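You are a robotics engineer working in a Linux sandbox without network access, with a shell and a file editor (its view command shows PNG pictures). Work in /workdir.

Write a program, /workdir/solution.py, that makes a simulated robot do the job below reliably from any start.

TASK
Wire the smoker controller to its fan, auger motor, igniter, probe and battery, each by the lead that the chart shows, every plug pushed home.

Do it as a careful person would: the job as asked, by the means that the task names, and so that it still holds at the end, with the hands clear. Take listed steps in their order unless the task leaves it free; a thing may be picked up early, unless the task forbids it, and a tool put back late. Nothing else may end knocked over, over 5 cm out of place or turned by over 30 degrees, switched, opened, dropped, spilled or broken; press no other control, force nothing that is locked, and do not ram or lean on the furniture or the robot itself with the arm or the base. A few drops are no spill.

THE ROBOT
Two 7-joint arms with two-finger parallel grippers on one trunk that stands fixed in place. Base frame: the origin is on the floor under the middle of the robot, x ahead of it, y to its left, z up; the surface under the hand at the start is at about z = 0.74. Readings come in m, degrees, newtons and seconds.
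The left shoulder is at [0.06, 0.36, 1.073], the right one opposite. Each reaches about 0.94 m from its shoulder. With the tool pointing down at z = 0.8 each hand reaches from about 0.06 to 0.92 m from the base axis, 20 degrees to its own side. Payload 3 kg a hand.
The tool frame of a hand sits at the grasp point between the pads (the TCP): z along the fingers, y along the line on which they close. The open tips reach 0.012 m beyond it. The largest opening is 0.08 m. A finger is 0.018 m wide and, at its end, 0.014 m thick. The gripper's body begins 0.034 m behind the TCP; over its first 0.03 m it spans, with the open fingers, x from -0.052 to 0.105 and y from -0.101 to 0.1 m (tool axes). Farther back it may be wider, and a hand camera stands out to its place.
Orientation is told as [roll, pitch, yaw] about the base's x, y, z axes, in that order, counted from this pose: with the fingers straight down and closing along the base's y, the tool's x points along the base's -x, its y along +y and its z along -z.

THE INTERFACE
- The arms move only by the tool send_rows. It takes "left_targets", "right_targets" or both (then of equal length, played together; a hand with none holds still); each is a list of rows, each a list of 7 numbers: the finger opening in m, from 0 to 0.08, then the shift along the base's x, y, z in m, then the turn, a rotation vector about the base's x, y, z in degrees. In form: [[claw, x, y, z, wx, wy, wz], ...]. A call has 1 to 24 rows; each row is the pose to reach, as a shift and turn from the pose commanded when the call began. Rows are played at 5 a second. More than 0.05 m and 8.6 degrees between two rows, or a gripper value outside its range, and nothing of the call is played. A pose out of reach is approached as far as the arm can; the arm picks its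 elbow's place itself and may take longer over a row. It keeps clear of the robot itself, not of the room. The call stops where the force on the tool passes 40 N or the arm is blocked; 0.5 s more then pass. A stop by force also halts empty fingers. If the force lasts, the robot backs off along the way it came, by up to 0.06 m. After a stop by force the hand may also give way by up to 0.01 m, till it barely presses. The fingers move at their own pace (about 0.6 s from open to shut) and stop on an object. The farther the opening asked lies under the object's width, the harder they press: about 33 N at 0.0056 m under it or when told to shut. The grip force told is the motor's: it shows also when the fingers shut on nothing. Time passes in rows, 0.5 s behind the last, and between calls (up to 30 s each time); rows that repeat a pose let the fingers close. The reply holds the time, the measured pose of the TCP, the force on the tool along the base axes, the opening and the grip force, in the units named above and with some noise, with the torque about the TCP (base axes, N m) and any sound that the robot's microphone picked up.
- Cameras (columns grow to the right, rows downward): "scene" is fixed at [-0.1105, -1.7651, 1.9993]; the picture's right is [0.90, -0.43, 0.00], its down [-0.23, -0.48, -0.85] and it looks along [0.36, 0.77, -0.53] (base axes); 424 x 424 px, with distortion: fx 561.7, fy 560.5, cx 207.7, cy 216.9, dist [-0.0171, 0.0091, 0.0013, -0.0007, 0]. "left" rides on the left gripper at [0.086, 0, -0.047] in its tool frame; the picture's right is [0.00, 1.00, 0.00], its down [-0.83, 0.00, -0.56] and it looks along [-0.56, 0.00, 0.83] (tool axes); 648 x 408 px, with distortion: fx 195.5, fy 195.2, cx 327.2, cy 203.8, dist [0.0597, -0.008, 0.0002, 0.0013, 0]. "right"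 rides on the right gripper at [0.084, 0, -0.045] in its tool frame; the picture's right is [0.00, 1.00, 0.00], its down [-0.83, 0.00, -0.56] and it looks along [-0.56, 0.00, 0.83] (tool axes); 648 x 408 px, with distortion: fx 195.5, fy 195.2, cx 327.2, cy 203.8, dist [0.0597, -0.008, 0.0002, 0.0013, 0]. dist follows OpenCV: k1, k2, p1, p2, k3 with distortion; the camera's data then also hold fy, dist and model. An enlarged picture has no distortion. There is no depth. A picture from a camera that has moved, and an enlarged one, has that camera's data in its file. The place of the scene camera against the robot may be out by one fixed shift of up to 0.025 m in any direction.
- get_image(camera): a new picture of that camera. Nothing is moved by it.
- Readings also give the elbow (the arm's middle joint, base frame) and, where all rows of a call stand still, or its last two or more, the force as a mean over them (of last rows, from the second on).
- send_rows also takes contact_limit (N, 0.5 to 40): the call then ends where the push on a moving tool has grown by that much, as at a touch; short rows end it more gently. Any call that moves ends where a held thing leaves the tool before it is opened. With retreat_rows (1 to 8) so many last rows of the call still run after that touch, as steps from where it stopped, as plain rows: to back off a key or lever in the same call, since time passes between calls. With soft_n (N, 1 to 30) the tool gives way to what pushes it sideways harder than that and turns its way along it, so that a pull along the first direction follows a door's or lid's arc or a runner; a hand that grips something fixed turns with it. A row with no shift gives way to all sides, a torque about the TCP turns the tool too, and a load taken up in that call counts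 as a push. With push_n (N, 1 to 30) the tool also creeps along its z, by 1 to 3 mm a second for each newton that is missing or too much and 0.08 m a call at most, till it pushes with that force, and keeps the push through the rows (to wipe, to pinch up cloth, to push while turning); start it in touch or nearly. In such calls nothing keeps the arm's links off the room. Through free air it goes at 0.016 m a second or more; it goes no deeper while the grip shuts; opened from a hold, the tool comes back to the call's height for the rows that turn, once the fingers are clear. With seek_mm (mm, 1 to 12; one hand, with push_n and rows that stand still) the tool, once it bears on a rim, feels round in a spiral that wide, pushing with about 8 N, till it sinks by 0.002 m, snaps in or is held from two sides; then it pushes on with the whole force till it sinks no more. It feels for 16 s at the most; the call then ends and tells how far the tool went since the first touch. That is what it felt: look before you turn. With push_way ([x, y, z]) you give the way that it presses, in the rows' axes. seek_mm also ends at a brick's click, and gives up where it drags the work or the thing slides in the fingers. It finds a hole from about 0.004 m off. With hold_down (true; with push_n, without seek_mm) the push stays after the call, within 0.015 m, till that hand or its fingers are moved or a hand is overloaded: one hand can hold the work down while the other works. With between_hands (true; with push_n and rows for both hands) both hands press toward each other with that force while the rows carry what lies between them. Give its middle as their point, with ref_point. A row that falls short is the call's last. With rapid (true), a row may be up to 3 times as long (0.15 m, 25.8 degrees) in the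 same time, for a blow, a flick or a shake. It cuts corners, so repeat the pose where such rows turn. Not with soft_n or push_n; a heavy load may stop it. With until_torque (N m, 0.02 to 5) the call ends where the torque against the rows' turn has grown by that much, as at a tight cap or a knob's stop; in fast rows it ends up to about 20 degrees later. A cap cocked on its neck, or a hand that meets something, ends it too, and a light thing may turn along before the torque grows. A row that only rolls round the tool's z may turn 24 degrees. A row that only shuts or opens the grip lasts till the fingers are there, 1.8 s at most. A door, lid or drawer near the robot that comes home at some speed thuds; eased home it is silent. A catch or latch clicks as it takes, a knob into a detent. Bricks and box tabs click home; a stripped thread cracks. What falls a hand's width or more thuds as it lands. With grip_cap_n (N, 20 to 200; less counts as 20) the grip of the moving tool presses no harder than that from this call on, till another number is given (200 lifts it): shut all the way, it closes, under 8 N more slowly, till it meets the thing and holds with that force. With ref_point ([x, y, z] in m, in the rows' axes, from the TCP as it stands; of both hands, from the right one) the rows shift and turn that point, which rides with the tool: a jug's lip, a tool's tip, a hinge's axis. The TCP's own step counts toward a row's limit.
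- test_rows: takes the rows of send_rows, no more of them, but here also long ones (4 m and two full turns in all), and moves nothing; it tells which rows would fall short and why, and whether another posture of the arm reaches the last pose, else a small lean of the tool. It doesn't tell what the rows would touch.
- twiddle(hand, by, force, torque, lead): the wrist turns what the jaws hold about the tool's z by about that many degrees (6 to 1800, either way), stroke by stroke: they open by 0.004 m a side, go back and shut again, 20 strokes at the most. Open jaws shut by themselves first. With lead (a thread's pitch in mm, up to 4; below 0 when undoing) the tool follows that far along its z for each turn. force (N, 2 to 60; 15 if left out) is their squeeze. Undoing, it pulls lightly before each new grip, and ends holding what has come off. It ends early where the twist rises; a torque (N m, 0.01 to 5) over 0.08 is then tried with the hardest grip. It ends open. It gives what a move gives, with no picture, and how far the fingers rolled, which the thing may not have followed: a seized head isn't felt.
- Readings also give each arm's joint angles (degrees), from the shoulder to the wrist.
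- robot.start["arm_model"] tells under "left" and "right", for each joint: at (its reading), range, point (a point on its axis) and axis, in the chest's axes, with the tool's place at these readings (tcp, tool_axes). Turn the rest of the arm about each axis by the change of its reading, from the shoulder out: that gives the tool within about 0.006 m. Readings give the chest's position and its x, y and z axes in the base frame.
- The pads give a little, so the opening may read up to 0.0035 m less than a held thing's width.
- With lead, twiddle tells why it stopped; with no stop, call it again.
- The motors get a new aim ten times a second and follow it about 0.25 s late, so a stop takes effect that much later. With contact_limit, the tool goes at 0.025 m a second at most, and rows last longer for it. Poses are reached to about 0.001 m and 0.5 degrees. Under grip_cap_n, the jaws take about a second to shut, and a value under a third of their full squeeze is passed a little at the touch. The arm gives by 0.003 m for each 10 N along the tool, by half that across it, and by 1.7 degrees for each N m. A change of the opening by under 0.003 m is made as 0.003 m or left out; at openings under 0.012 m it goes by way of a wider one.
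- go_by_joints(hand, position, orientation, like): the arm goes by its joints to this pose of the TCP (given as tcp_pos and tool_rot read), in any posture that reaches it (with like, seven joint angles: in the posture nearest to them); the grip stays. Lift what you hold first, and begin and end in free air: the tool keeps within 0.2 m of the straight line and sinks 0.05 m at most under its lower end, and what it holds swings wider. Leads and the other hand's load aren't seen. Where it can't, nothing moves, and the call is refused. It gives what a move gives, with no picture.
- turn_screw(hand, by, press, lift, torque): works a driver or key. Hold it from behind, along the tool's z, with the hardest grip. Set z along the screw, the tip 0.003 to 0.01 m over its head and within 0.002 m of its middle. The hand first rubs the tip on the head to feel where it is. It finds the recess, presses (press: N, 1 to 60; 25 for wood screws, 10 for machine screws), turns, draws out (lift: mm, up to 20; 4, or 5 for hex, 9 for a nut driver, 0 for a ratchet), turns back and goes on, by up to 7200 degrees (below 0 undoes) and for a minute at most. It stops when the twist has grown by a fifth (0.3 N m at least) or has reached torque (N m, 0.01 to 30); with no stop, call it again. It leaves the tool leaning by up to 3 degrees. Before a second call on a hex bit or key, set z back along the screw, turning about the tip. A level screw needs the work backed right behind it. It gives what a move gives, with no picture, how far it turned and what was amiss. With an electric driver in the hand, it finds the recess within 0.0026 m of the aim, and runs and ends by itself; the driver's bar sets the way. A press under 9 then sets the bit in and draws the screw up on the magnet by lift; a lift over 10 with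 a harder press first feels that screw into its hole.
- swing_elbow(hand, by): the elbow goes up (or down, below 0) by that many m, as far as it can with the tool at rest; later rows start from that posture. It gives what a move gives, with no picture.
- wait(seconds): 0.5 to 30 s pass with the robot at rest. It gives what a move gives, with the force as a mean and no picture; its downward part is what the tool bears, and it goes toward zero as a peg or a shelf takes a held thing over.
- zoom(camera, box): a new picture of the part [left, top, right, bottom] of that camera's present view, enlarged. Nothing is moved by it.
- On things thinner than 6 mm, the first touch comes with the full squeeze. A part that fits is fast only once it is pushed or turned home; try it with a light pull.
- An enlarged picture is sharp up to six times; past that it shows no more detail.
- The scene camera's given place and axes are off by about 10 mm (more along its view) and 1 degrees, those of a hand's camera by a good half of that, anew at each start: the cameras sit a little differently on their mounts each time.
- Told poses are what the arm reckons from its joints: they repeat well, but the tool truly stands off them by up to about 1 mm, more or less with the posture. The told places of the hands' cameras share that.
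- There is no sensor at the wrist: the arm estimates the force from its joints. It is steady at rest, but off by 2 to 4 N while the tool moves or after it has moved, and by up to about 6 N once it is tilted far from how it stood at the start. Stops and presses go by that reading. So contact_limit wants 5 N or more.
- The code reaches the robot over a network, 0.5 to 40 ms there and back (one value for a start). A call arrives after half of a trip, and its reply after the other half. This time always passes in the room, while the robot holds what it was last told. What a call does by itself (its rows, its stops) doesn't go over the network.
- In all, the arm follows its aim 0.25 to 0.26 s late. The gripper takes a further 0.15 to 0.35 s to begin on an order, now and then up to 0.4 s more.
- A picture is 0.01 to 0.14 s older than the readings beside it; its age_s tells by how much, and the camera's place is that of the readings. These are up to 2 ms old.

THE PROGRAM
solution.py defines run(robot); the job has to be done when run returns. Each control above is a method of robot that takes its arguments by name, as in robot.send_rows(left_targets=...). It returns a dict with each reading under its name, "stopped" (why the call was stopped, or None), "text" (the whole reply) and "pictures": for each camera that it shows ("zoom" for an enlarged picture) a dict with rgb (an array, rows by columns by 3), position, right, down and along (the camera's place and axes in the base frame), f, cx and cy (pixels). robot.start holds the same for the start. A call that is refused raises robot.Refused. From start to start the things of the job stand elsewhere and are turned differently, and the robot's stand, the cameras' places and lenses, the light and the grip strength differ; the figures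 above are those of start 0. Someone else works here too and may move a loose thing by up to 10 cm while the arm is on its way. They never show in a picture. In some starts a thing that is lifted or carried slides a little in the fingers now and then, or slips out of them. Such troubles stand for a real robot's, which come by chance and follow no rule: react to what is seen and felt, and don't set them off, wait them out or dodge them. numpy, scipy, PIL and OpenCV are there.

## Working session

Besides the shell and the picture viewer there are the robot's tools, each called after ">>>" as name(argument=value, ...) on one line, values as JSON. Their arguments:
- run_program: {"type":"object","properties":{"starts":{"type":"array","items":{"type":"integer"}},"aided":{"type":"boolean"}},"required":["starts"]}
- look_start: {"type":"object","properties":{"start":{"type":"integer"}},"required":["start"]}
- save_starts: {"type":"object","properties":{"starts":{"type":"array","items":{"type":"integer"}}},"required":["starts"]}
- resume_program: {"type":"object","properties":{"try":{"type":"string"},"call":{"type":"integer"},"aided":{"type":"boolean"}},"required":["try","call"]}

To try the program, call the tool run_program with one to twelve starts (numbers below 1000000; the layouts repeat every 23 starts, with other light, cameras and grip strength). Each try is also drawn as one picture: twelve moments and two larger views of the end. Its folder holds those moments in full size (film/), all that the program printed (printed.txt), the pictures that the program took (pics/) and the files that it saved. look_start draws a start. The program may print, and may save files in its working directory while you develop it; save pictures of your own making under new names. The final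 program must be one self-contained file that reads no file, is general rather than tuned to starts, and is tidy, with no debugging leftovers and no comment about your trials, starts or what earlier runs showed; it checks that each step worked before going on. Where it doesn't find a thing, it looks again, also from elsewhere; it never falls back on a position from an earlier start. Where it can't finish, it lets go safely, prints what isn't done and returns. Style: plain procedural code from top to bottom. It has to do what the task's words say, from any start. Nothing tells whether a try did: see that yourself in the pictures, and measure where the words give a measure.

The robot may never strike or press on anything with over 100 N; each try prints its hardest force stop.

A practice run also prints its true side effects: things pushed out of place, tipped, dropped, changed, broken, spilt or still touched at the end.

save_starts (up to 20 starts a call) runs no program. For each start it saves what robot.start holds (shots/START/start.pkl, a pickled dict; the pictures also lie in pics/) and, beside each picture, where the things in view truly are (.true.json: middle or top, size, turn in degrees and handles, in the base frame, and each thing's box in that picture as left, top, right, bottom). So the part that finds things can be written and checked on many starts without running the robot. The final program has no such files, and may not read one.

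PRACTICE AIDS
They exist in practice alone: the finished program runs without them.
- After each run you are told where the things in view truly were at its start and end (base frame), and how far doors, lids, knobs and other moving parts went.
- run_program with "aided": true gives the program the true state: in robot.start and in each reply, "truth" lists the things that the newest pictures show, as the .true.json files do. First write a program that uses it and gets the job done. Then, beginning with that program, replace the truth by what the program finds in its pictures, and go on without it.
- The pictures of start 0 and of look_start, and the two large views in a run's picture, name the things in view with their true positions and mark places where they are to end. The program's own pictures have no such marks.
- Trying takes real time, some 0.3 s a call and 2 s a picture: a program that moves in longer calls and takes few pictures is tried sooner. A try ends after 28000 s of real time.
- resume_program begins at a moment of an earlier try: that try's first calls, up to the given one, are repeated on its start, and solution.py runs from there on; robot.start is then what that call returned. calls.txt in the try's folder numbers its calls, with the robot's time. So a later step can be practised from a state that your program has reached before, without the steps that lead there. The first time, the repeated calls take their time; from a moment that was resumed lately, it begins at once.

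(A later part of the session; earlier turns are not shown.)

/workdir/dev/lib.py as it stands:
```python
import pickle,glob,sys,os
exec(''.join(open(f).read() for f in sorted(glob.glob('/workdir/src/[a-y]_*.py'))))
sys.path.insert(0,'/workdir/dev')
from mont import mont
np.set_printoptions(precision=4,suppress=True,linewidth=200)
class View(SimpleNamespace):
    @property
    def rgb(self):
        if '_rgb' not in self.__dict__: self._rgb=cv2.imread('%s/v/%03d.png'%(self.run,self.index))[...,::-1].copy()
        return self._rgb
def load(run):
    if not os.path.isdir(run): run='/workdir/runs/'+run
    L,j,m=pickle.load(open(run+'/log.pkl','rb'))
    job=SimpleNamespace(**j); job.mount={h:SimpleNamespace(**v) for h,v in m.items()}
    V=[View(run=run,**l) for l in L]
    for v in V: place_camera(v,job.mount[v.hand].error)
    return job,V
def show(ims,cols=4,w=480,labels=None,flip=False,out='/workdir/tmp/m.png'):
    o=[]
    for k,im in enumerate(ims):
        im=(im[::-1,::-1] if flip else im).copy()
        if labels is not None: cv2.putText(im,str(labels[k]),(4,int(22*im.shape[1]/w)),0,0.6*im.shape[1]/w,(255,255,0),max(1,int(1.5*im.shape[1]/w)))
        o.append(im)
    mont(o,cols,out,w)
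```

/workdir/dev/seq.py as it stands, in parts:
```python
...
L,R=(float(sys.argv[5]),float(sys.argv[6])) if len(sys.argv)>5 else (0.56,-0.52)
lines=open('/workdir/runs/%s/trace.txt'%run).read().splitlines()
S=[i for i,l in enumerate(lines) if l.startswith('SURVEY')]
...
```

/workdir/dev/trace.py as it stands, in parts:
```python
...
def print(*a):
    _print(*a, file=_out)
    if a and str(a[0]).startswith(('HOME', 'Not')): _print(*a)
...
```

>>> run_program(starts=[0,2,4,13,16,17])

```text
start 0: the program ran to its end; ended at 790 s after 617 calls; force stops 2, the hardest at 46 N; side effects: none; picture: runs/013_start0/film.png
truly, at the start (base frame, m): orange lead middle [0.634, -0.281, 0.745]; orange plug middle [0.575, -0.388, 0.746], turned 162.0 degrees; orange plug middle [0.616, -0.395, 0.746], turned 156.0 degrees; red lead middle [0.538, 0.132, 0.743]; red plug middle [0.575, 0.245, 0.746], turned -29.0 degrees; red plug middle [0.615, 0.226, 0.747], turned -45.0 degrees; purple lead middle [0.686, -0.377, 0.744]; purple plug middle [0.69, -0.493, 0.746], turned 11.0 degrees; purple plug middle [0.733, -0.491, 0.746], turned 14.0 degrees; green lead middle [0.632, 0.239, 0.742]; green plug middle [0.667, 0.354, 0.746], turned 14.0 degrees; green plug middle [0.706, 0.334, 0.746], turned 57.0 degrees; white lead middle [0.747, -0.172, 0.742]; white plug middle [0.714, -0.057, 0.746], turned 59.0 degrees; white plug middle [0.757, -0.053, 0.746], turned 26.0 degrees
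truly, at the end (base frame, m): orange lead middle [0.684, 0.161, 0.763]; orange plug middle [0.776, 0.034, 0.786], turned -97.0 degrees; orange plug middle [0.777, 0.295, 0.786], turned -90.0 degrees; red lead middle [0.668, 0.073, 0.761]; red plug middle [0.776, 0.165, 0.786], turned -92.0 degrees; red plug middle [0.776, -0.008, 0.786], turned -80.0 degrees; purple lead middle [0.667, -0.177, 0.761]; purple plug middle [0.777, -0.24, 0.786], turned -100.0 degrees; purple plug middle [0.777, -0.092, 0.785], turned -110.0 degrees; green lead middle [0.666, -0.22, 0.76]; green plug middle [0.776, -0.324, 0.786], turned 50.0 degrees; green plug middle [0.588, -0.097, 0.747], turned -148.0 degrees; white lead middle [0.714, -0.508, 0.743]; white plug middle [0.641, -0.417, 0.747], turned 26.0 degrees; white plug middle [0.701, -0.381, 0.747], turned 24.0 degrees; wiring chart middle [1.07, -0.134, 0.873], turned -86.0 degrees
HOME [0, 1, 3, 5, 6, 7, 8] 789.9

start 2: the program ran to its end; ended at 362 s after 310 calls; force stops 1, the hardest at 53 N; side effects: none; picture: runs/013_start2/film.png
truly, at the start (base frame, m): orange lead middle [0.697, -0.02, 0.744]; orange plug middle [0.615, -0.11, 0.746], turned 151.0 degrees; orange plug middle [0.655, -0.129, 0.747], turned 148.0 degrees; red lead middle [0.65, 0.189, 0.742]; red plug middle [0.591, 0.291, 0.746], turned -164.0 degrees; red plug middle [0.631, 0.309, 0.746], turned 45.0 degrees; purple lead middle [0.642, -0.114, 0.746]; purple plug middle [0.662, -0.229, 0.746], turned -162.0 degrees; purple plug middle [0.704, -0.214, 0.746], turned -165.0 degrees; green lead middle [0.658, 0.366, 0.742]; green plug middle [0.634, 0.485, 0.746], turned 15.0 degrees; green plug middle [0.678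, 0.483, 0.746], turned 17.0 degrees; white lead middle [0.724, -0.003, 0.743]; white plug middle [0.697, 0.105, 0.747], turned -23.0 degrees; white plug middle [0.769, 0.12, 0.746], turned 119.0 degrees
truly, at the end (base frame, m): orange lead middle [0.683, 0.314, 0.769]; orange plug middle [0.777, 0.445, 0.786], turned -80.0 degrees; orange plug middle [0.777, 0.184, 0.786], turned 89.0 degrees; red lead middle [0.668, 0.126, 0.761]; red plug middle [0.776, 0.142, 0.787], turned 158.0 degrees; red plug middle [0.747, 0.208, 0.747], turned 155.0 degrees; purple lead middle [0.625, -0.237, 0.743]; purple plug middle [0.642, -0.356, 0.747], turned -164.0 degrees; purple plug middle [0.674, -0.339, 0.747], turned -174.0 degrees; green lead middle [0.628, -0.246, 0.746]; green plug middle [0.678, -0.138, 0.747], turned -155.0 degrees; green plug middle [0.694, -0.152, 0.747], turned -25.0 degrees; white lead middle [0.702, -0.376, 0.743]; white plug middle [0.695, -0.264, 0.747], turned 158.0 degrees; white plug middle [0.72, -0.253, 0.747], turned 103.0 degrees; wiring chart middle [1.064, 0.0, 0.873], turned -95.0 degrees
HOME [0, 1, 5] 362.4

start 4: the program ran to its end; ended at 983 s after 770 calls; force stops 0; side effects: none; picture: runs/013_start4/film.png
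truly, at the start (base frame, m): orange lead middle [0.618, -0.073, 0.742]; orange plug middle [0.592, -0.19, 0.746], turned 53.0 degrees; orange plug middle [0.636, -0.191, 0.746], turned 173.0 degrees; red lead middle [0.67, 0.194, 0.742]; red plug middle [0.609, 0.298, 0.746], turned 177.0 degrees; red plug middle [0.651, 0.313, 0.746], turned 79.0 degrees; purple lead middle [0.653, -0.234, 0.742]; purple plug middle [0.621, -0.353, 0.746], turned 34.0 degrees; purple plug middle [0.664, -0.345, 0.746], turned -175.0 degrees; green lead middle [0.72, 0.309, 0.742]; green plug middle [0.652, 0.408, 0.746], turned 76.0 degrees; green plug middle [0.693, 0.425, 0.746], turned 44.0 degrees; white lead middle [0.754, -0.018, 0.742]; white plug middle [0.709, 0.085, 0.746], turned 107.0 degrees; white plug middle [0.749, 0.105, 0.746], turned 91.0 degrees
truly, at the end (base frame, m): orange lead middle [0.719, 0.266, 0.769]; orange plug middle [0.777, 0.134, 0.786], turned 174.0 degrees; orange plug middle [0.777, 0.395, 0.786], turned 91.0 degrees; red lead middle [0.667, 0.178, 0.764]; red plug middle [0.776, 0.265, 0.786], turned -88.0 degrees; red plug middle [0.776, 0.092, 0.786], turned 80.0 degrees; purple lead middle [0.667, -0.074, 0.765]; purple plug middle [0.777, 0.008, 0.786], turned -140.0 degrees; purple plug middle [0.777, -0.14, 0.785], turned 86.0 degrees; green lead middle [0.684, -0.086, 0.769]; green plug middle [0.776, 0.05, 0.785], turned -81.0 degrees; green plug middle [0.776, -0.225, 0.786], turned -56.0 degrees; white lead middle [0.559, -0.343, 0.742]; white plug middle [0.578, -0.211, 0.746], turned 169.0 degrees; white plug middle [0.683, -0.31, 0.746], turned -32.0 degrees; wiring chart middle [1.075, 0.117, 0.873], turned -84.0 degrees
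HOME [0, 1, 2, 3, 5, 6, 7, 8] 983.1

start 13: the program ran to its end; ended at 792 s after 574 calls; force stops 0; side effects: none; picture: runs/013_start13/film.png
truly, at the start (base frame, m): orange lead middle [0.616, -0.054, 0.742]; orange plug middle [0.554, -0.131, 0.746], turned 64.0 degrees; orange plug middle [0.597, -0.14, 0.746], turned 163.0 degrees; red lead middle [0.617, 0.136, 0.742]; red plug middle [0.628, 0.256, 0.746], turned 137.0 degrees; red plug middle [0.67, 0.244, 0.746], turned 52.0 degrees; purple lead middle [0.641, -0.181, 0.743]; purple plug middle [0.651, -0.303, 0.746], turned -174.0 degrees; purple plug middle [0.692, -0.287, 0.746], turned -164.0 degrees; green lead middle [0.743, 0.258, 0.742]; green plug middle [0.701, 0.37, 0.746], turned 64.0 degrees; green plug middle [0.744, 0.378, 0.746], turned 30.0 degrees; white lead middle [0.66, -0.095, 0.744]; white plug middle [0.628, 0.021, 0.747], turned -71.0 degrees; white plug middle [0.668, 0.003, 0.747], turned 173.0 degrees
truly, at the end (base frame, m): orange lead middle [0.721, 0.243, 0.786]; orange plug middle [0.777, 0.134, 0.786], turned 116.0 degrees; orange plug middle [0.777, 0.395, 0.786], turned 89.0 degrees; red lead middle [0.668, 0.178, 0.764]; red plug middle [0.776, 0.265, 0.786], turned 96.0 degrees; red plug middle [0.777, 0.092, 0.786], turned 84.0 degrees; purple lead middle [0.61, 0.039, 0.745]; purple plug middle [0.605, -0.082, 0.747], turned 13.0 degrees; purple plug middle [0.631, -0.07, 0.746], turned 20.0 degrees; green lead middle [0.701, -0.331, 0.743]; green plug middle [0.686, -0.214, 0.747], turned 159.0 degrees; green plug middle [0.727, -0.214, 0.747], turned 6.0 degrees; white lead middle [0.653, -0.449, 0.743]; white plug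 middle [0.566, -0.36, 0.747], turned -178.0 degrees; white plug middle [0.625, -0.352, 0.747], turned 179.0 degrees; wiring chart middle [1.072, -0.029, 0.873], turned -96.0 degrees
HOME [0, 1, 5, 6] 791.9

start 16: the program ran to its end; ended at 888 s after 646 calls; force stops 0; side effects: none; picture: runs/013_start16/film.png
truly, at the start (base frame, m): orange lead middle [0.683, -0.079, 0.744]; orange plug middle [0.602, -0.161, 0.746], turned 150.0 degrees; orange plug middle [0.638, -0.195, 0.747], turned 162.0 degrees; red lead middle [0.668, 0.212, 0.742]; red plug middle [0.627, 0.325, 0.746], turned 168.0 degrees; red plug middle [0.671, 0.332, 0.746], turned 24.0 degrees; purple lead middle [0.693, -0.266, 0.744]; purple plug middle [0.677, -0.382, 0.746], turned 179.0 degrees; purple plug middle [0.719, -0.384, 0.746], turned -176.0 degrees; green lead middle [0.695, 0.343, 0.742]; green plug middle [0.686, 0.465, 0.746], turned 11.0 degrees; green plug middle [0.724, 0.443, 0.746], turned -20.0 degrees; white lead middle [0.664, -0.106, 0.747]; white plug middle [0.634, 0.01, 0.746], turned 14.0 degrees; white plug middle [0.694, 0.003, 0.746], turned -21.0 degrees
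truly, at the end (base frame, m): orange lead middle [0.683, 0.265, 0.77]; orange plug middle [0.777, 0.395, 0.786], turned 85.0 degrees; orange plug middle [0.776, 0.134, 0.785], turned 90.0 degrees; red lead middle [0.667, 0.178, 0.764]; red plug middle [0.777, 0.265, 0.786], turned -89.0 degrees; red plug middle [0.776, 0.092, 0.786], turned -76.0 degrees; purple lead middle [0.635, 0.015, 0.743]; purple plug middle [0.609, -0.105, 0.747], turned 13.0 degrees; purple plug middle [0.657, -0.099, 0.747], turned 165.0 degrees; green lead middle [0.653, 0.552, 0.742]; green plug middle [0.578, 0.448, 0.746], turned -77.0 degrees; green plug middle [0.597, 0.473, 0.746], turned -70.0 degrees; white lead middle [0.704, -0.366, 0.745]; white plug middle [0.747, -0.258, 0.747], turned -6.0 degrees; white plug middle [0.688, -0.241, 0.746], turned 179.0 degrees
HOME [0, 1, 5, 6] 888.1

start 17: the program ran to its end; ended at 599 s after 492 calls; force stops 0; side effects: none; picture: runs/013_start17/film.png
truly, at the start (base frame, m): orange lead middle [0.637, -0.005, 0.743]; orange plug middle [0.585, -0.118, 0.746], turned 160.0 degrees; orange plug middle [0.688, -0.126, 0.747], turned -75.0 degrees; red lead middle [0.623, 0.371, 0.742]; red plug middle [0.612, 0.49, 0.746], turned 162.0 degrees; red plug middle [0.656, 0.486, 0.746], turned 22.0 degrees; purple lead middle [0.703, -0.092, 0.744]; purple plug middle [0.7, -0.215, 0.746], turned 47.0 degrees; purple plug middle [0.734, -0.189, 0.746], turned -147.0 degrees; green lead middle [0.751, 0.423, 0.742]; green plug middle [0.706, 0.528, 0.746], turned 47.0 degrees; green plug middle [0.747, 0.545, 0.746], turned 36.0 degrees; white lead middle [0.673, 0.005, 0.743]; white plug middle [0.649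, 0.118, 0.747], turned -135.0 degrees; white plug middle [0.696, 0.126, 0.746], turned 7.0 degrees
truly, at the end (base frame, m): orange lead middle [0.683, 0.365, 0.764]; orange plug middle [0.777, 0.234, 0.786], turned -91.0 degrees; orange plug middle [0.777, 0.495, 0.786], turned 145.0 degrees; red lead middle [0.668, 0.277, 0.761]; red plug middle [0.777, 0.365, 0.786], turned -86.0 degrees; red plug middle [0.776, 0.192, 0.786], turned -86.0 degrees; purple lead middle [0.672, 0.056, 0.764]; purple plug middle [0.776, -0.04, 0.786], turned 122.0 degrees; purple plug middle [0.777, 0.108, 0.786], turned -94.0 degrees; green lead middle [0.66, -0.141, 0.758]; green plug middle [0.777, -0.125, 0.785], turned -33.0 degrees; green plug middle [0.672, -0.043, 0.747], turned -159.0 degrees; white lead middle [0.676, -0.29, 0.743]; white plug middle [0.612, -0.19, 0.747], turned -164.0 degrees; white plug middle [0.681, -0.164, 0.747], turned 176.0 degrees; wiring chart middle [1.065, 0.199, 0.873], turned -84.0 degrees
HOME [0, 1, 3, 5, 6, 7, 8] 599.3
```

```bash
cd /workdir; cat > dev/brief.py <<'E'
# compact trace: brief.py RUN [first survey] [last]
import sys,re
L=open('/workdir/runs/%s/trace.txt'%sys.argv[1]).read().splitlines()
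a=int(sys.argv[2]) if len(sys.argv)>2 else 0; b=int(sys.argv[3]) if len(sys.argv)>3 else 999
n=-1; out=''
for l in L:
    if l.startswith('SURVEY'):
        n+=1
        if a<=n<=b: out+='\n%d %s %s:'%(n,l.split()[1],l.split()[5][0])
        continue
    if not a<=n<=b: continue
    w=l.split()
    if w[0]=='direct': out+=' d'+w[1]
    elif w[0]=='take': out+=' | %s %s %s %s c%s'%(w[1][:4],w[2][0],w[3][0].upper(),('body' if w[4]=='body' else w[5]),w[w.index('cost')+1])
    elif w[0]=='shut': out+=(' %s %s'%(w[1],w[2]) if abs(float(w[2][2:]))>1.5 or not(0.002<float(w[1][2:])<0.0032 or 0.011<float(w[1][2:])<0.0126) else '')
    elif w[0]=='plug_in': out+=' ->%s %s'%(w[2],w[4])
    elif w[0]=='push': 
        f=re.search(r'\[ *(-?[\d.]+)',l).group(1); out+=' %s:%s/%.0f%s'%(w[1],w[3],-float(f),' SNAP' if 'snap' in l else '')
    elif w[0]=='!!':
        m=re.search(r'at (\d+) N',l); out+=' !!%s %s'%(w[1],m.group(1)+'N' if m else ' '.join(w[3:])[:90])
    elif w[0] in('place','ring'): pass
    else: out+=' '+' '.join(w)[:70]
print(out)
E
python3 dev/brief.py 013_start0; python3 dev/seq.py 013_start0 0 29
```

```text
0 #39 o: | move r R s=0.19 c1.44
1 #56 o: | move g L s=0.23 c0.86
2 #73 o: d0.91 | adva o R body c0.00 ->0 v42 -4:-6.0/8 1:-1.6/10 SNAP
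3 #95 o: dinf | adva o R s=0.09 c1.60
4 #111 o: d0.00 | adva o L body c0.00 ->5 v54 -4:-6.8/8 -4:-6.5/6 1:-2.4/8 SNAP
5 #137 r: d6.01 | move r R s=0.22 c0.70
6 #154 r: d0.20 | adva r R body c0.00 ->1 v67 -4:-6.1/8 1:-1.8/8 5:0.1/19 8:1.1/22 -4:-5.0/2 1:-2.6/8 5:0.1/19 8:1.8/21
7 #187 r: d0.30 | adva r R body c0.00 ->1 v75 -4:-5.4/6 1:-1.9/12 5:0.8/15 8:2.8/19 SNAP
8 #210 r: d0.00 | adva r L body c0.00 ->6 v82 -4:-6.9/7 -4:-6.7/7 1:-2.2/10 SNAP
9 #236 p: | move w R s=0.22 c0.54
10 #253 p: d2.50 | move p R s=0.25 c0.30
11 #270 p: d0.00 | adva p R body c0.00 fit2 dz -3.0 tilt 2 score 0.91 ->3 v100 -4:-6.8/8 1:-1.7/12 5:1.5/13 SNAP
12 #292 p: d0.00 | adva p R body c0.00 fit2 dz -3.4 tilt 2 score 0.90 ->7 v107 -4:-6.3/7 1:-3.2/14 5:-1.9/21 8:1.9/21 SNAP
13 #315 g: d2.94 | move g L s=0.24 c2.20
14 #332 g: d2.01 | move g R s=0.23 c0.25
15 #349 g: d0.00 | adva g R body c0.00 -> None
16 #358 g: d0.80 | adva g R body c0.00 ->8 v129 -4:-4.4/1 1:-1.3/6 5:2.3/10 8:4.3/14 SNAP
17 #381 g: dinf | adva g R s=0.08 c1.33 w=0.0000 z=3.9 -> None
18 #393 g: dinf
19 #398 g: dinf | adva g R s=0.04 c1.25
20 #413 g: d0.00 | adva g R body c0.00 ->2 v150 -4:-4.8/3 1:-4.7/20 5:-4.6/32 -4:-4.8/2 1:-4.8/20 5:-4.7/32
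21 #444 g: d0.00 | adva g R body c0.00 ->2 v158 -4:-5.0/2 1:-4.7/20 5:-4.6/32 -4:-4.5/4 1:-4.4/17 5:-4.3/31
22 #475 g: dinf | adva g R s=0.08 c0.81
23 #490 g: d0.00 | adva g R body c0.00 ->2 v171 -4:-4.9/0 1:-4.5/18 5:-4.0/28 -4:-4.7/2 1:-3.9/17 5:-3.3/29
24 #521 g: d0.00 | adva g R body c0.00 ->2 v179 -4:-5.7/6 1:-5.6/22 5:-4.5/30 -4:-4.4/2 1:-3.0/12 5:0.5/14 8:1.4/24
25 #553 g: d0.00 | adva g R body c0.00 ->2 v187 -4:-5.1/3 1:-5.1/20 5:-3.0/27 -4:-4.1/2 1:-2.8/14 5:-2.4/25
26 #584 g: d0.00 | adva g R body c0.00 ->2 v195 -4:-6.2/7 1:-6.1/24 !!#598 43N 5:-4.9/2 !!#599 46N 8:-3.3/6 -4:-3.0/2 1:-0.3/8 5:0.5/19 8:1.6/27
27 #617 g: HOME [0, 1, 3, 5, 6, 7, 8] 789.9
28 surveys
```

View /workdir/tmp/m.png

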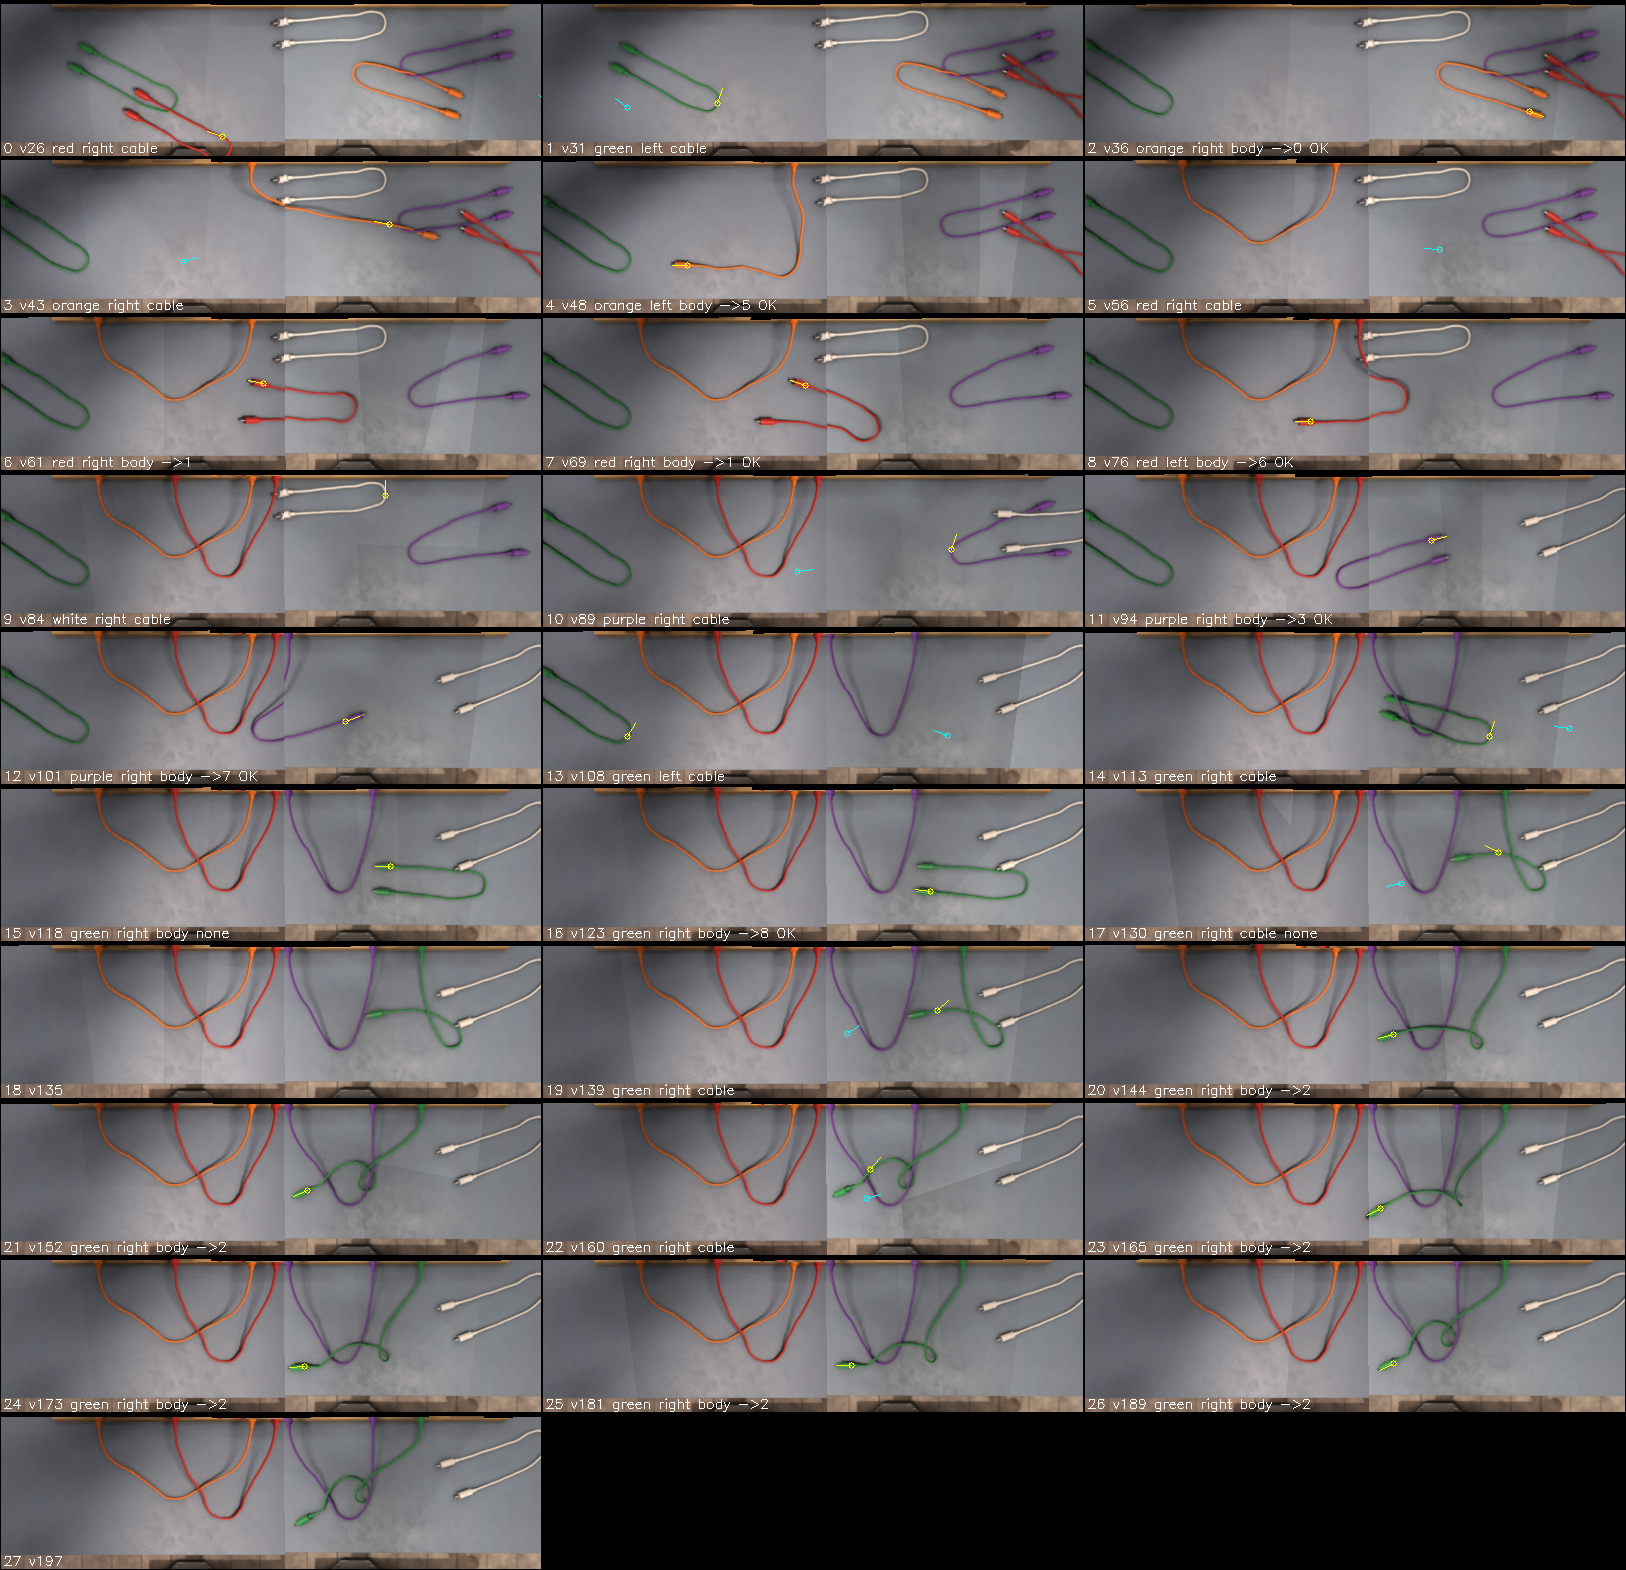

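```bash
cd /workdir; for s in 2 4 13 16 17; do echo "== $s"; python3 dev/brief.py 013_start$s | cut -c1-200; done
```

```text
== 2

0 #39 o: | move p R s=0.23 c0.29
1 #56 o: | move w R s=0.23 c0.53
2 #73 o: | move g L s=0.23 c0.74
3 #90 o: | move r L s=0.22 c1.24
4 #107 o: | move r R s=0.22 c1.07
5 #124 o: | move r R s=0.23 c0.74
6 #141 o: dinf | move o L s=0.22 c0.41
7 #158 o: d0.00 | adva o L body c0.00 ->5 v67 -4:-5.7/6 1:-3.4/16 5:0.4/17 SNAP
8 #180 o: d0.00 | adva o L body c0.00 ->0 v74 -4:-6.5/7 1:-3.3/14 5:-0.8/18 SNAP
9 #202 r: d1.26 | move r R s=0.23 c0.46
10 #219 r: d1.55 | adva r L body c0.00 ->1 v86 -4:-5.4/4 1:-3.0/12 5:1.1/11 SNAP
11 #241 r: dinf | adva r L s=0.11 c1.04 w=0.0032 z=0.2 !!#248 53N move failed carry {'left': array([ 68., -148., 57., -89., -1., 0.])}
12 #255 r: dinf
13 #260 r: dinf
14 #265 r: dinf
15 #270 r: dinf
16 #275 r: dinf
17 #280 r: dinf
18 #285 r: dinf
19 #290 r: dinf
20 #295 r: dinf
21 #300 r: dinf
22 #305 r: dinf
23 #310 r: HOME [0, 1, 5] 362.4
== 4

0 #39 o: | move r R s=0.22 c1.06
1 #56 o: | move g L s=0.22 c1.63
2 #73 o: d0.99 | adva o L body c0.29 ->0 v42 -4:-5.8/7 1:-3.2/16 5:1.0/15 SNAP
3 #95 o: d4.20 | adva o L body c1.03
4 #111 o: d4.20 | adva o L s=0.05 c0.84
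5 #127 o: d0.00 | adva o L body c0.00 ->5 v60 -4:-6.2/6 1:-3.8/15 5:0.7/15 SNAP
6 #149 r: | move w R s=0.21 c1.35
7 #166 r: dinf | move r R s=0.22 c0.44
8 #183 r: d1.60 | adva r R body c0.20 ->1 v77 -4:-3.5/-1 1:-3.3/13 5:-3.2/26 -4:-3.6/-1 1:-3.4/14 5:-3.4/27
9 #214 r: d0.59 | adva r R body c0.59 -> None
10 #223 r: d2.06 | move r R s=0.22 c0.37 w=0.0019 z=-0.2
11 #240 r: d0.69 | adva r R body c0.69 w=0.0111 z=3.5 ->1 v95 -4:-5.5/3 1:-5.4/19 5:-4.8/26 -4:-4.7/1 1:-4.2/16 5:-0.1/17 8:1.5/29
12 #272 r: d0.22 | adva r R body c0.22 ->1 v103 -4:-4.0/-2 1:-3.0/11 5:1.9/8 8:4.9/11 SNAP
13 #295 r: d0.00 | adva r L body c0.00 ->6 v110 -4:-5.3/4 1:-3.0/14 5:0.5/16 SNAP
14 #317 p: d0.80 | adva p R body c0.00 ->3 v117 -4:-6.4/8 1:-2.1/12 5:2.0/11 SNAP
15 #339 p: d0.20 | adva p R body c0.20 ->7 v124 -4:-7.4/12 -4:-6.2/9 1:-3.6/14 5:0.5/16 SNAP
16 #366 g: d3.05 | move g L s=0.17 c2.28
17 #383 g: dinf | move g R s=0.22 c0.38 w=0.0019 z=0.1
18 #400 g: d0.00 | adva g R body c0.00 ->8 v142 -4:-4.8/1 1:-1.2/6 5:2.6/10 SNAP
19 #422 g: d0.00 | adva g R body c0.00 ->2 v149 -4:-5.7/4 1:-5.2/19 5:0.0/17 8:0.1/26 -4:-4.7/2 1:-2.1/10 5:-1.0/17 8:0.2/27
20 #455 g: d0.00 | adva g R body c0.00 ->2 v157 -4:-4.6/0 1:-3.9/15 5:0.3/13 8:3.1/15 SNAP
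21 #478 w: d1.41 | move w R s=0.22 c0.22 w=0.0019 z=-0.0
22 #495 w: d1.40 | adva w R body c0.00 fit2 dz -74.6 tilt 11 score 0.71 w=0.0000 z=-0.2 -> None
23 #508 w: d2.90 | move w R s=0.22 c0.20 w=0.0019 z=-0.2
24 #525 w: d2.90 | move w R s=0.20 c0.16
25 #542 w: d1.40 | adva w R body c0.00 fit2 dz -35.5 tilt -17 score 0.70 ->9 v185 -4:-4.1/1 1:0.8/1 5:5.1/0 8:7.9/0 -4:-4.4/-2 1:0.3/1 5:4.9/1 8:7.9/0
26 #575 w: d0.22 | adva w R body c0.00 fit2 dz -83.1 tilt 2 score 0.66 -> None
27 #586 w: d1.02 | adva w R body c0.00 fit2 dz -39.4 tilt -8 score 0.68 w=0.0109 z=0.1 ->9 v199 -4:-4.7/-0 1:0.5/1 5:5.1/1 8:7.7/1 -4:-3.7/0 1:0.8/-1 5:4.8/-0 8:7.6/0
28 #619 w: d0.44 | adva w R body c0.00 fit2 dz -46.1 tilt 8 score 0.80 w=0.0042 z=-0.1 -> None
29 #632 w: d1.25 | adva w R body c0.00 fit2 dz -70.6 tilt -3 score 0.65 w=0.0000 z=-0.0 -> None
30 #645 w: d1.98 | adva w R body c1.53 fit2 dz -27.6 tilt -11 score 0.77 ->9 v219 -4:-3.9/-2 1:0.5/1 5:5.2/-0 8:7.5/-0 -4:-3.7/0 1:0.8/1 5:4.6/1 8:7.5/-0
31 #678 w: d1.15 | adva w R body c0.00 fit2 dz -73.1 tilt 8 score 0.69 w=0.0000 z=-0.1 -> None
32 #691 w: d1.87 | adva w R body c1.52 fit2 dz -31.7 tilt -3 score 0.79 ->9 v233 -4:-4.3/0 1:0.6/-1 5:5.3/-0 8:7.9/-1 -4:-4.2/-2 1:0.2/-2 5:4.9/-2 8:7.7/-2
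33 #724 w: d1.82 | adva w R body c1.52 fit2 dz -33.8 tilt -4 score 0.78 ->9 v241 -4:-4.5/0 1:1.3/-1 5:4.6/-1 8:7.9/0 -4:-4.1/2 1:1.3/-0 5:5.0/-0 8:7.8/-1
34 #757 w: d1.13 | adva w R body c0.05 fit2 dz -44.8 tilt -23 score 0.64 w=0.0042 z=0.1 -> None
35 #770 w: HOME [0, 1, 2, 3, 5, 6, 7, 8] 983.1
== 13

0 #39 o: | move w R s=0.22 c0.72
1 #56 o: | move r L s=0.23 c1.04
2 #73 o: | move p R s=0.22 c1.32 w=0.0062 z=0.1 -> None
3 #85 o: | move g L s=0.22 c1.53
4 #102 o: | move p R s=0.22 c1.14 w=0.0060 z=-0.1 -> None
5 #114 o: d0.91 | adva o L body c0.21 ->0 v57 -4:-6.0/6 1:-3.3/13 5:0.8/13 SNAP
6 #136 o: d4.05 | adva o L s=0.07 c0.74 w=0.0000 z=0.7 -> None
7 #148 o: d4.01 | adva o L s=0.08 c0.93 w=0.0000 z=0.6 -> None
8 #160 o: d4.00 | adva o L body c1.08
9 #176 o: d4.21 | adva o L body c1.28
10 #192 o: d4.20 | adva o L body c1.27
11 #208 o: d4.00 | adva o L s=0.06 c0.69
12 #223 o: d0.00 | adva o L body c0.00 ->5 v97 -4:-5.6/5 1:-2.8/13 5:1.0/16 SNAP
13 #245 r: d1.02 | move r L s=0.23 c0.40
14 #262 r: d0.53 | adva r R body c0.53 w=0.0117 z=2.9 ->1 v109 -4:-3.9/1 1:-2.1/9 5:-1.5/20 8:-0.2/27 -4:-4.2/1 1:0.6/2 5:3.0/8 8:4.2/11
15 #296 r: d1.00 | adva r R body c0.81 w=0.0101 z=7.1 !!#303 stopped in row 2 (right hand): the held thing left the tool; the commanded pose is now the move failed take {'right': array([-1., 0., -3., 
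16 #310 r: d4.23 | move r L s=0.23 c0.52
17 #327 r: d0.20 | adva r R body c0.20 ->1 v128 -4:-5.9/7 1:-2.1/11 5:2.2/10 SNAP
18 #349 r: dinf | adva r R body c0.62
19 #365 r: d0.00 | adva r L body c0.00 ->6 v141 -4:-5.2/7 1:-2.9/16 5:1.5/13 SNAP
20 #387 p: | move g R s=0.23 c0.63
21 #404 p: | move g R s=0.22 c0.66
22 #421 p: dinf | move p R s=0.22 c0.34 w=0.0057 z=-0.3 -> None
23 #433 p: dinf | move p L s=0.22 c0.64 w=0.0062 z=-0.7 -> None
24 #445 p: dinf | move p R s=0.20 c0.94 w=0.0053 z=-0.1 -> None
25 #457 p: d0.00 | adva p R body c0.00 fit1 dz -55.8 tilt 28 score 0.85 fit2 dz -24.9 tilt 49 score 0.84 w=0.0044 z=-0.3 -> None
26 #470 p: d0.70 | adva p R body c0.00 fit2 dz -14.5 tilt 45 score 0.79 w=0.0041 z=-0.4 -> None
27 #483 p: d2.20 | adva p R body c1.50 fit2 dz -17.8 tilt 51 score 0.84 w=0.0041 z=-0.3 -> None
28 #496 p: dinf | move p R s=0.22 c0.56 w=0.0057 z=-0.1 -> None
29 #508 p: dinf | move p R s=0.22 c0.64 w=0.0069 z=-0.1 -> None
30 #520 p: dinf | move p R s=0.20 c0.81 w=0.0046 z=-0.2
31 #537 p: d2.12 | adva p R body c1.32 w=0.0000 z=11.0 -> None
32 #550 p: d3.56 | adva p R body c2.76 w=0.0000 z=10.3 -> None
33 #563 p: d3.11 | adva p R body c3.11 fit2 dz -3.2 tilt 4 score 0.94 -> None
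34 #574 p: HOME [0, 1, 5, 6] 791.9
== 16

0 #39 o: | move r R s=0.23 c0.85
1 #56 o: | move g L s=0.23 c1.34
2 #73 o: | move w R s=0.22 c1.56
3 #90 o: dinf | move o R s=0.24 c1.11 w=0.0117 z=3.6 -> None
4 #102 o: | move p R s=0.20 c1.55
5 #119 o: | move p L s=0.23 c0.49
6 #136 o: | move p R s=0.23 c0.54
7 #153 o: d2.75 | move o L s=0.22 c0.77
8 #170 o: d0.07 | adva o L body c0.00 ->5 v72 -4:-6.4/7 1:-2.6/12 5:-0.6/19 SNAP
9 #192 o: d0.00 | adva o L body c0.00 ->0 v79 -4:-5.7/4 1:-2.4/11 5:0.1/16 SNAP
10 #214 r: d3.38 | move r R s=0.22 c0.59
11 #231 r: d0.12 | adva r L body c0.00 ->1 v91 -4:-5.3/6 1:-3.3/13 5:0.5/18 SNAP
12 #253 r: d0.00 | adva r L body c0.00 ->6 v98 -4:-4.8/5 1:-1.9/11 5:0.9/17 SNAP
13 #275 p: d1.35 | move p R s=0.22 c0.24
14 #292 p: d0.00 | adva p R body c0.00 ->3 v110 -4:-7.6/12 -4:-6.8/11
15 #319 p: d0.00 | adva p R body c0.00 ->3 v118 -4:-8.4/15 -4:-7.7/13
16 #346 p: d0.00 | adva p R body c0.00 ->3 v126 -4:-9.3/16 -4:-9.1/14
17 #373 p: d0.00 | adva p R body c0.00 ->3 v134 -4:-8.3/12 -4:-8.7/14
18 #400 p: d0.04 | adva p R body c0.04 ->3 v142 -4:-8.8/16 -4:-9.0/16
19 #427 p: d0.00 | adva p R body c0.00 ->3 v150 -4:-8.7/14 -4:-8.4/14
20 #454 p: d0.00 | adva p R body c0.00 ->3 v158 -4:-8.9/16 -4:-8.8/16
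21 #481 p: d0.00 | adva p R body c0.00 ->3 v166 -4:-8.6/14 -4:-7.5/14
22 #508 p: d0.00 | adva p R body c0.00 ->3 v174 -4:-8.0/13 -4:-7.8/12
23 #535 p: d0.00 | adva p R body c0.00 ->3 v182 -4:-9.0/14 -4:-8.9/14
24 #562 p: d0.10 | adva p R body c0.10 ->3 v190 -4:-8.5/15 -4:-8.2/14
25 #589 p: d0.00 | adva p R body c0.00 ->3 v198 -4:-8.8/16 -4:-9.0/17
26 #616 p: d0.00 | adva p R body c0.00 ->3 v206 -4:-6.3/11 1:-2.6/12 5:-1.6/22 8:-0.1/28 -4:-7.0/9
27 #646 p: HOME [0, 1, 5, 6] 888.1
== 17

0 #39 o: | move r R s=0.22 c0.88
1 #56 o: | move g L s=0.21 c2.46
2 #73 o: | move g R s=0.21 c1.07
3 #90 o: | move w R s=0.21 c1.81 w=0.0032 z=0.1 !!#98 ['heard: thud']
4 #107 o: d1.50 | move o L s=0.23 c0.31
5 #124 o: d0.00 | adva o L body c0.00 ->5 v57 -4:-5.7/7 1:-2.3/10 5:-0.5/17 SNAP
6 #146 o: d0.00 | adva o L body c0.00 ->0 v64 -4:-6.1/5 1:-2.8/10 5:-0.4/16 SNAP
7 #168 r: dinf | move r R s=0.22 c0.54
8 #185 r: d0.17 | adva r L body c0.00 ->1 v76 -4:-8.1/12 -4:-8.0/9
9 #212 r: d0.21 | adva r L body c0.00 ->1 v84 -4:-7.2/9 -4:-7.4/9
10 #239 r: d0.20 | adva r L body c0.00 ->1 v92 -4:-6.6/9 1:-4.8/16 5:-0.9/16 SNAP
11 #261 r: d0.00 | adva r L body c0.00 ->6 v99 -4:-7.3/10 -4:-7.3/10
12 #288 r: d0.00 | adva r L body c0.00 ->6 v107 -4:-5.9/8 1:-3.8/13 5:-0.3/16 SNAP
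13 #310 p: dinf | move p R s=0.23 c0.23 w=0.0022 z=1.6
14 #327 p: d0.35 | adva p L body c0.35 ->3 v119 -4:-5.7/4 1:-2.8/11 5:0.8/12 SNAP
15 #349 p: d0.00 | adva p L body c0.00 ->7 v126 -4:-6.2/8 1:-4.2/15 5:0.4/14 SNAP
16 #371 g: d3.34 | move g R s=0.22 c1.20
17 #388 g: d1.44 | adva g R body c0.00 ->8 v138 -4:-7.0/10 -4:-7.2/11
18 #415 g: d1.46 | adva g R body c0.00 w=0.0115 z=1.7 ->8 v146 -4:-5.3/7 1:-2.1/13 5:1.0/16 SNAP
19 #437 g: dinf
20 #442 g: dinf
21 #447 g: dinf
22 #452 g: dinf
23 #457 g: dinf
24 #462 g: dinf
25 #467 g: dinf
26 #472 g: dinf
27 #477 g: dinf
28 #482 g: dinf
29 #487 g: dinf
30 #492 g: HOME [0, 1, 3, 5, 6, 7, 8] 599.3
```

```bash
cd /workdir; ls; wc -l src/*.py
```

```text
__pycache__
dev
pics
runs
shots
solution.py
src
src_v1
start0
tmp
  242 src/a_base.py
  149 src/b_panel.py
   95 src/c_chart.py
  194 src/d_table.py
   52 src/e_plug.py
  262 src/f_plan.py
  135 src/g_act.py
   65 src/h_insert.py
   78 src/z_run.py
 1272 total
```

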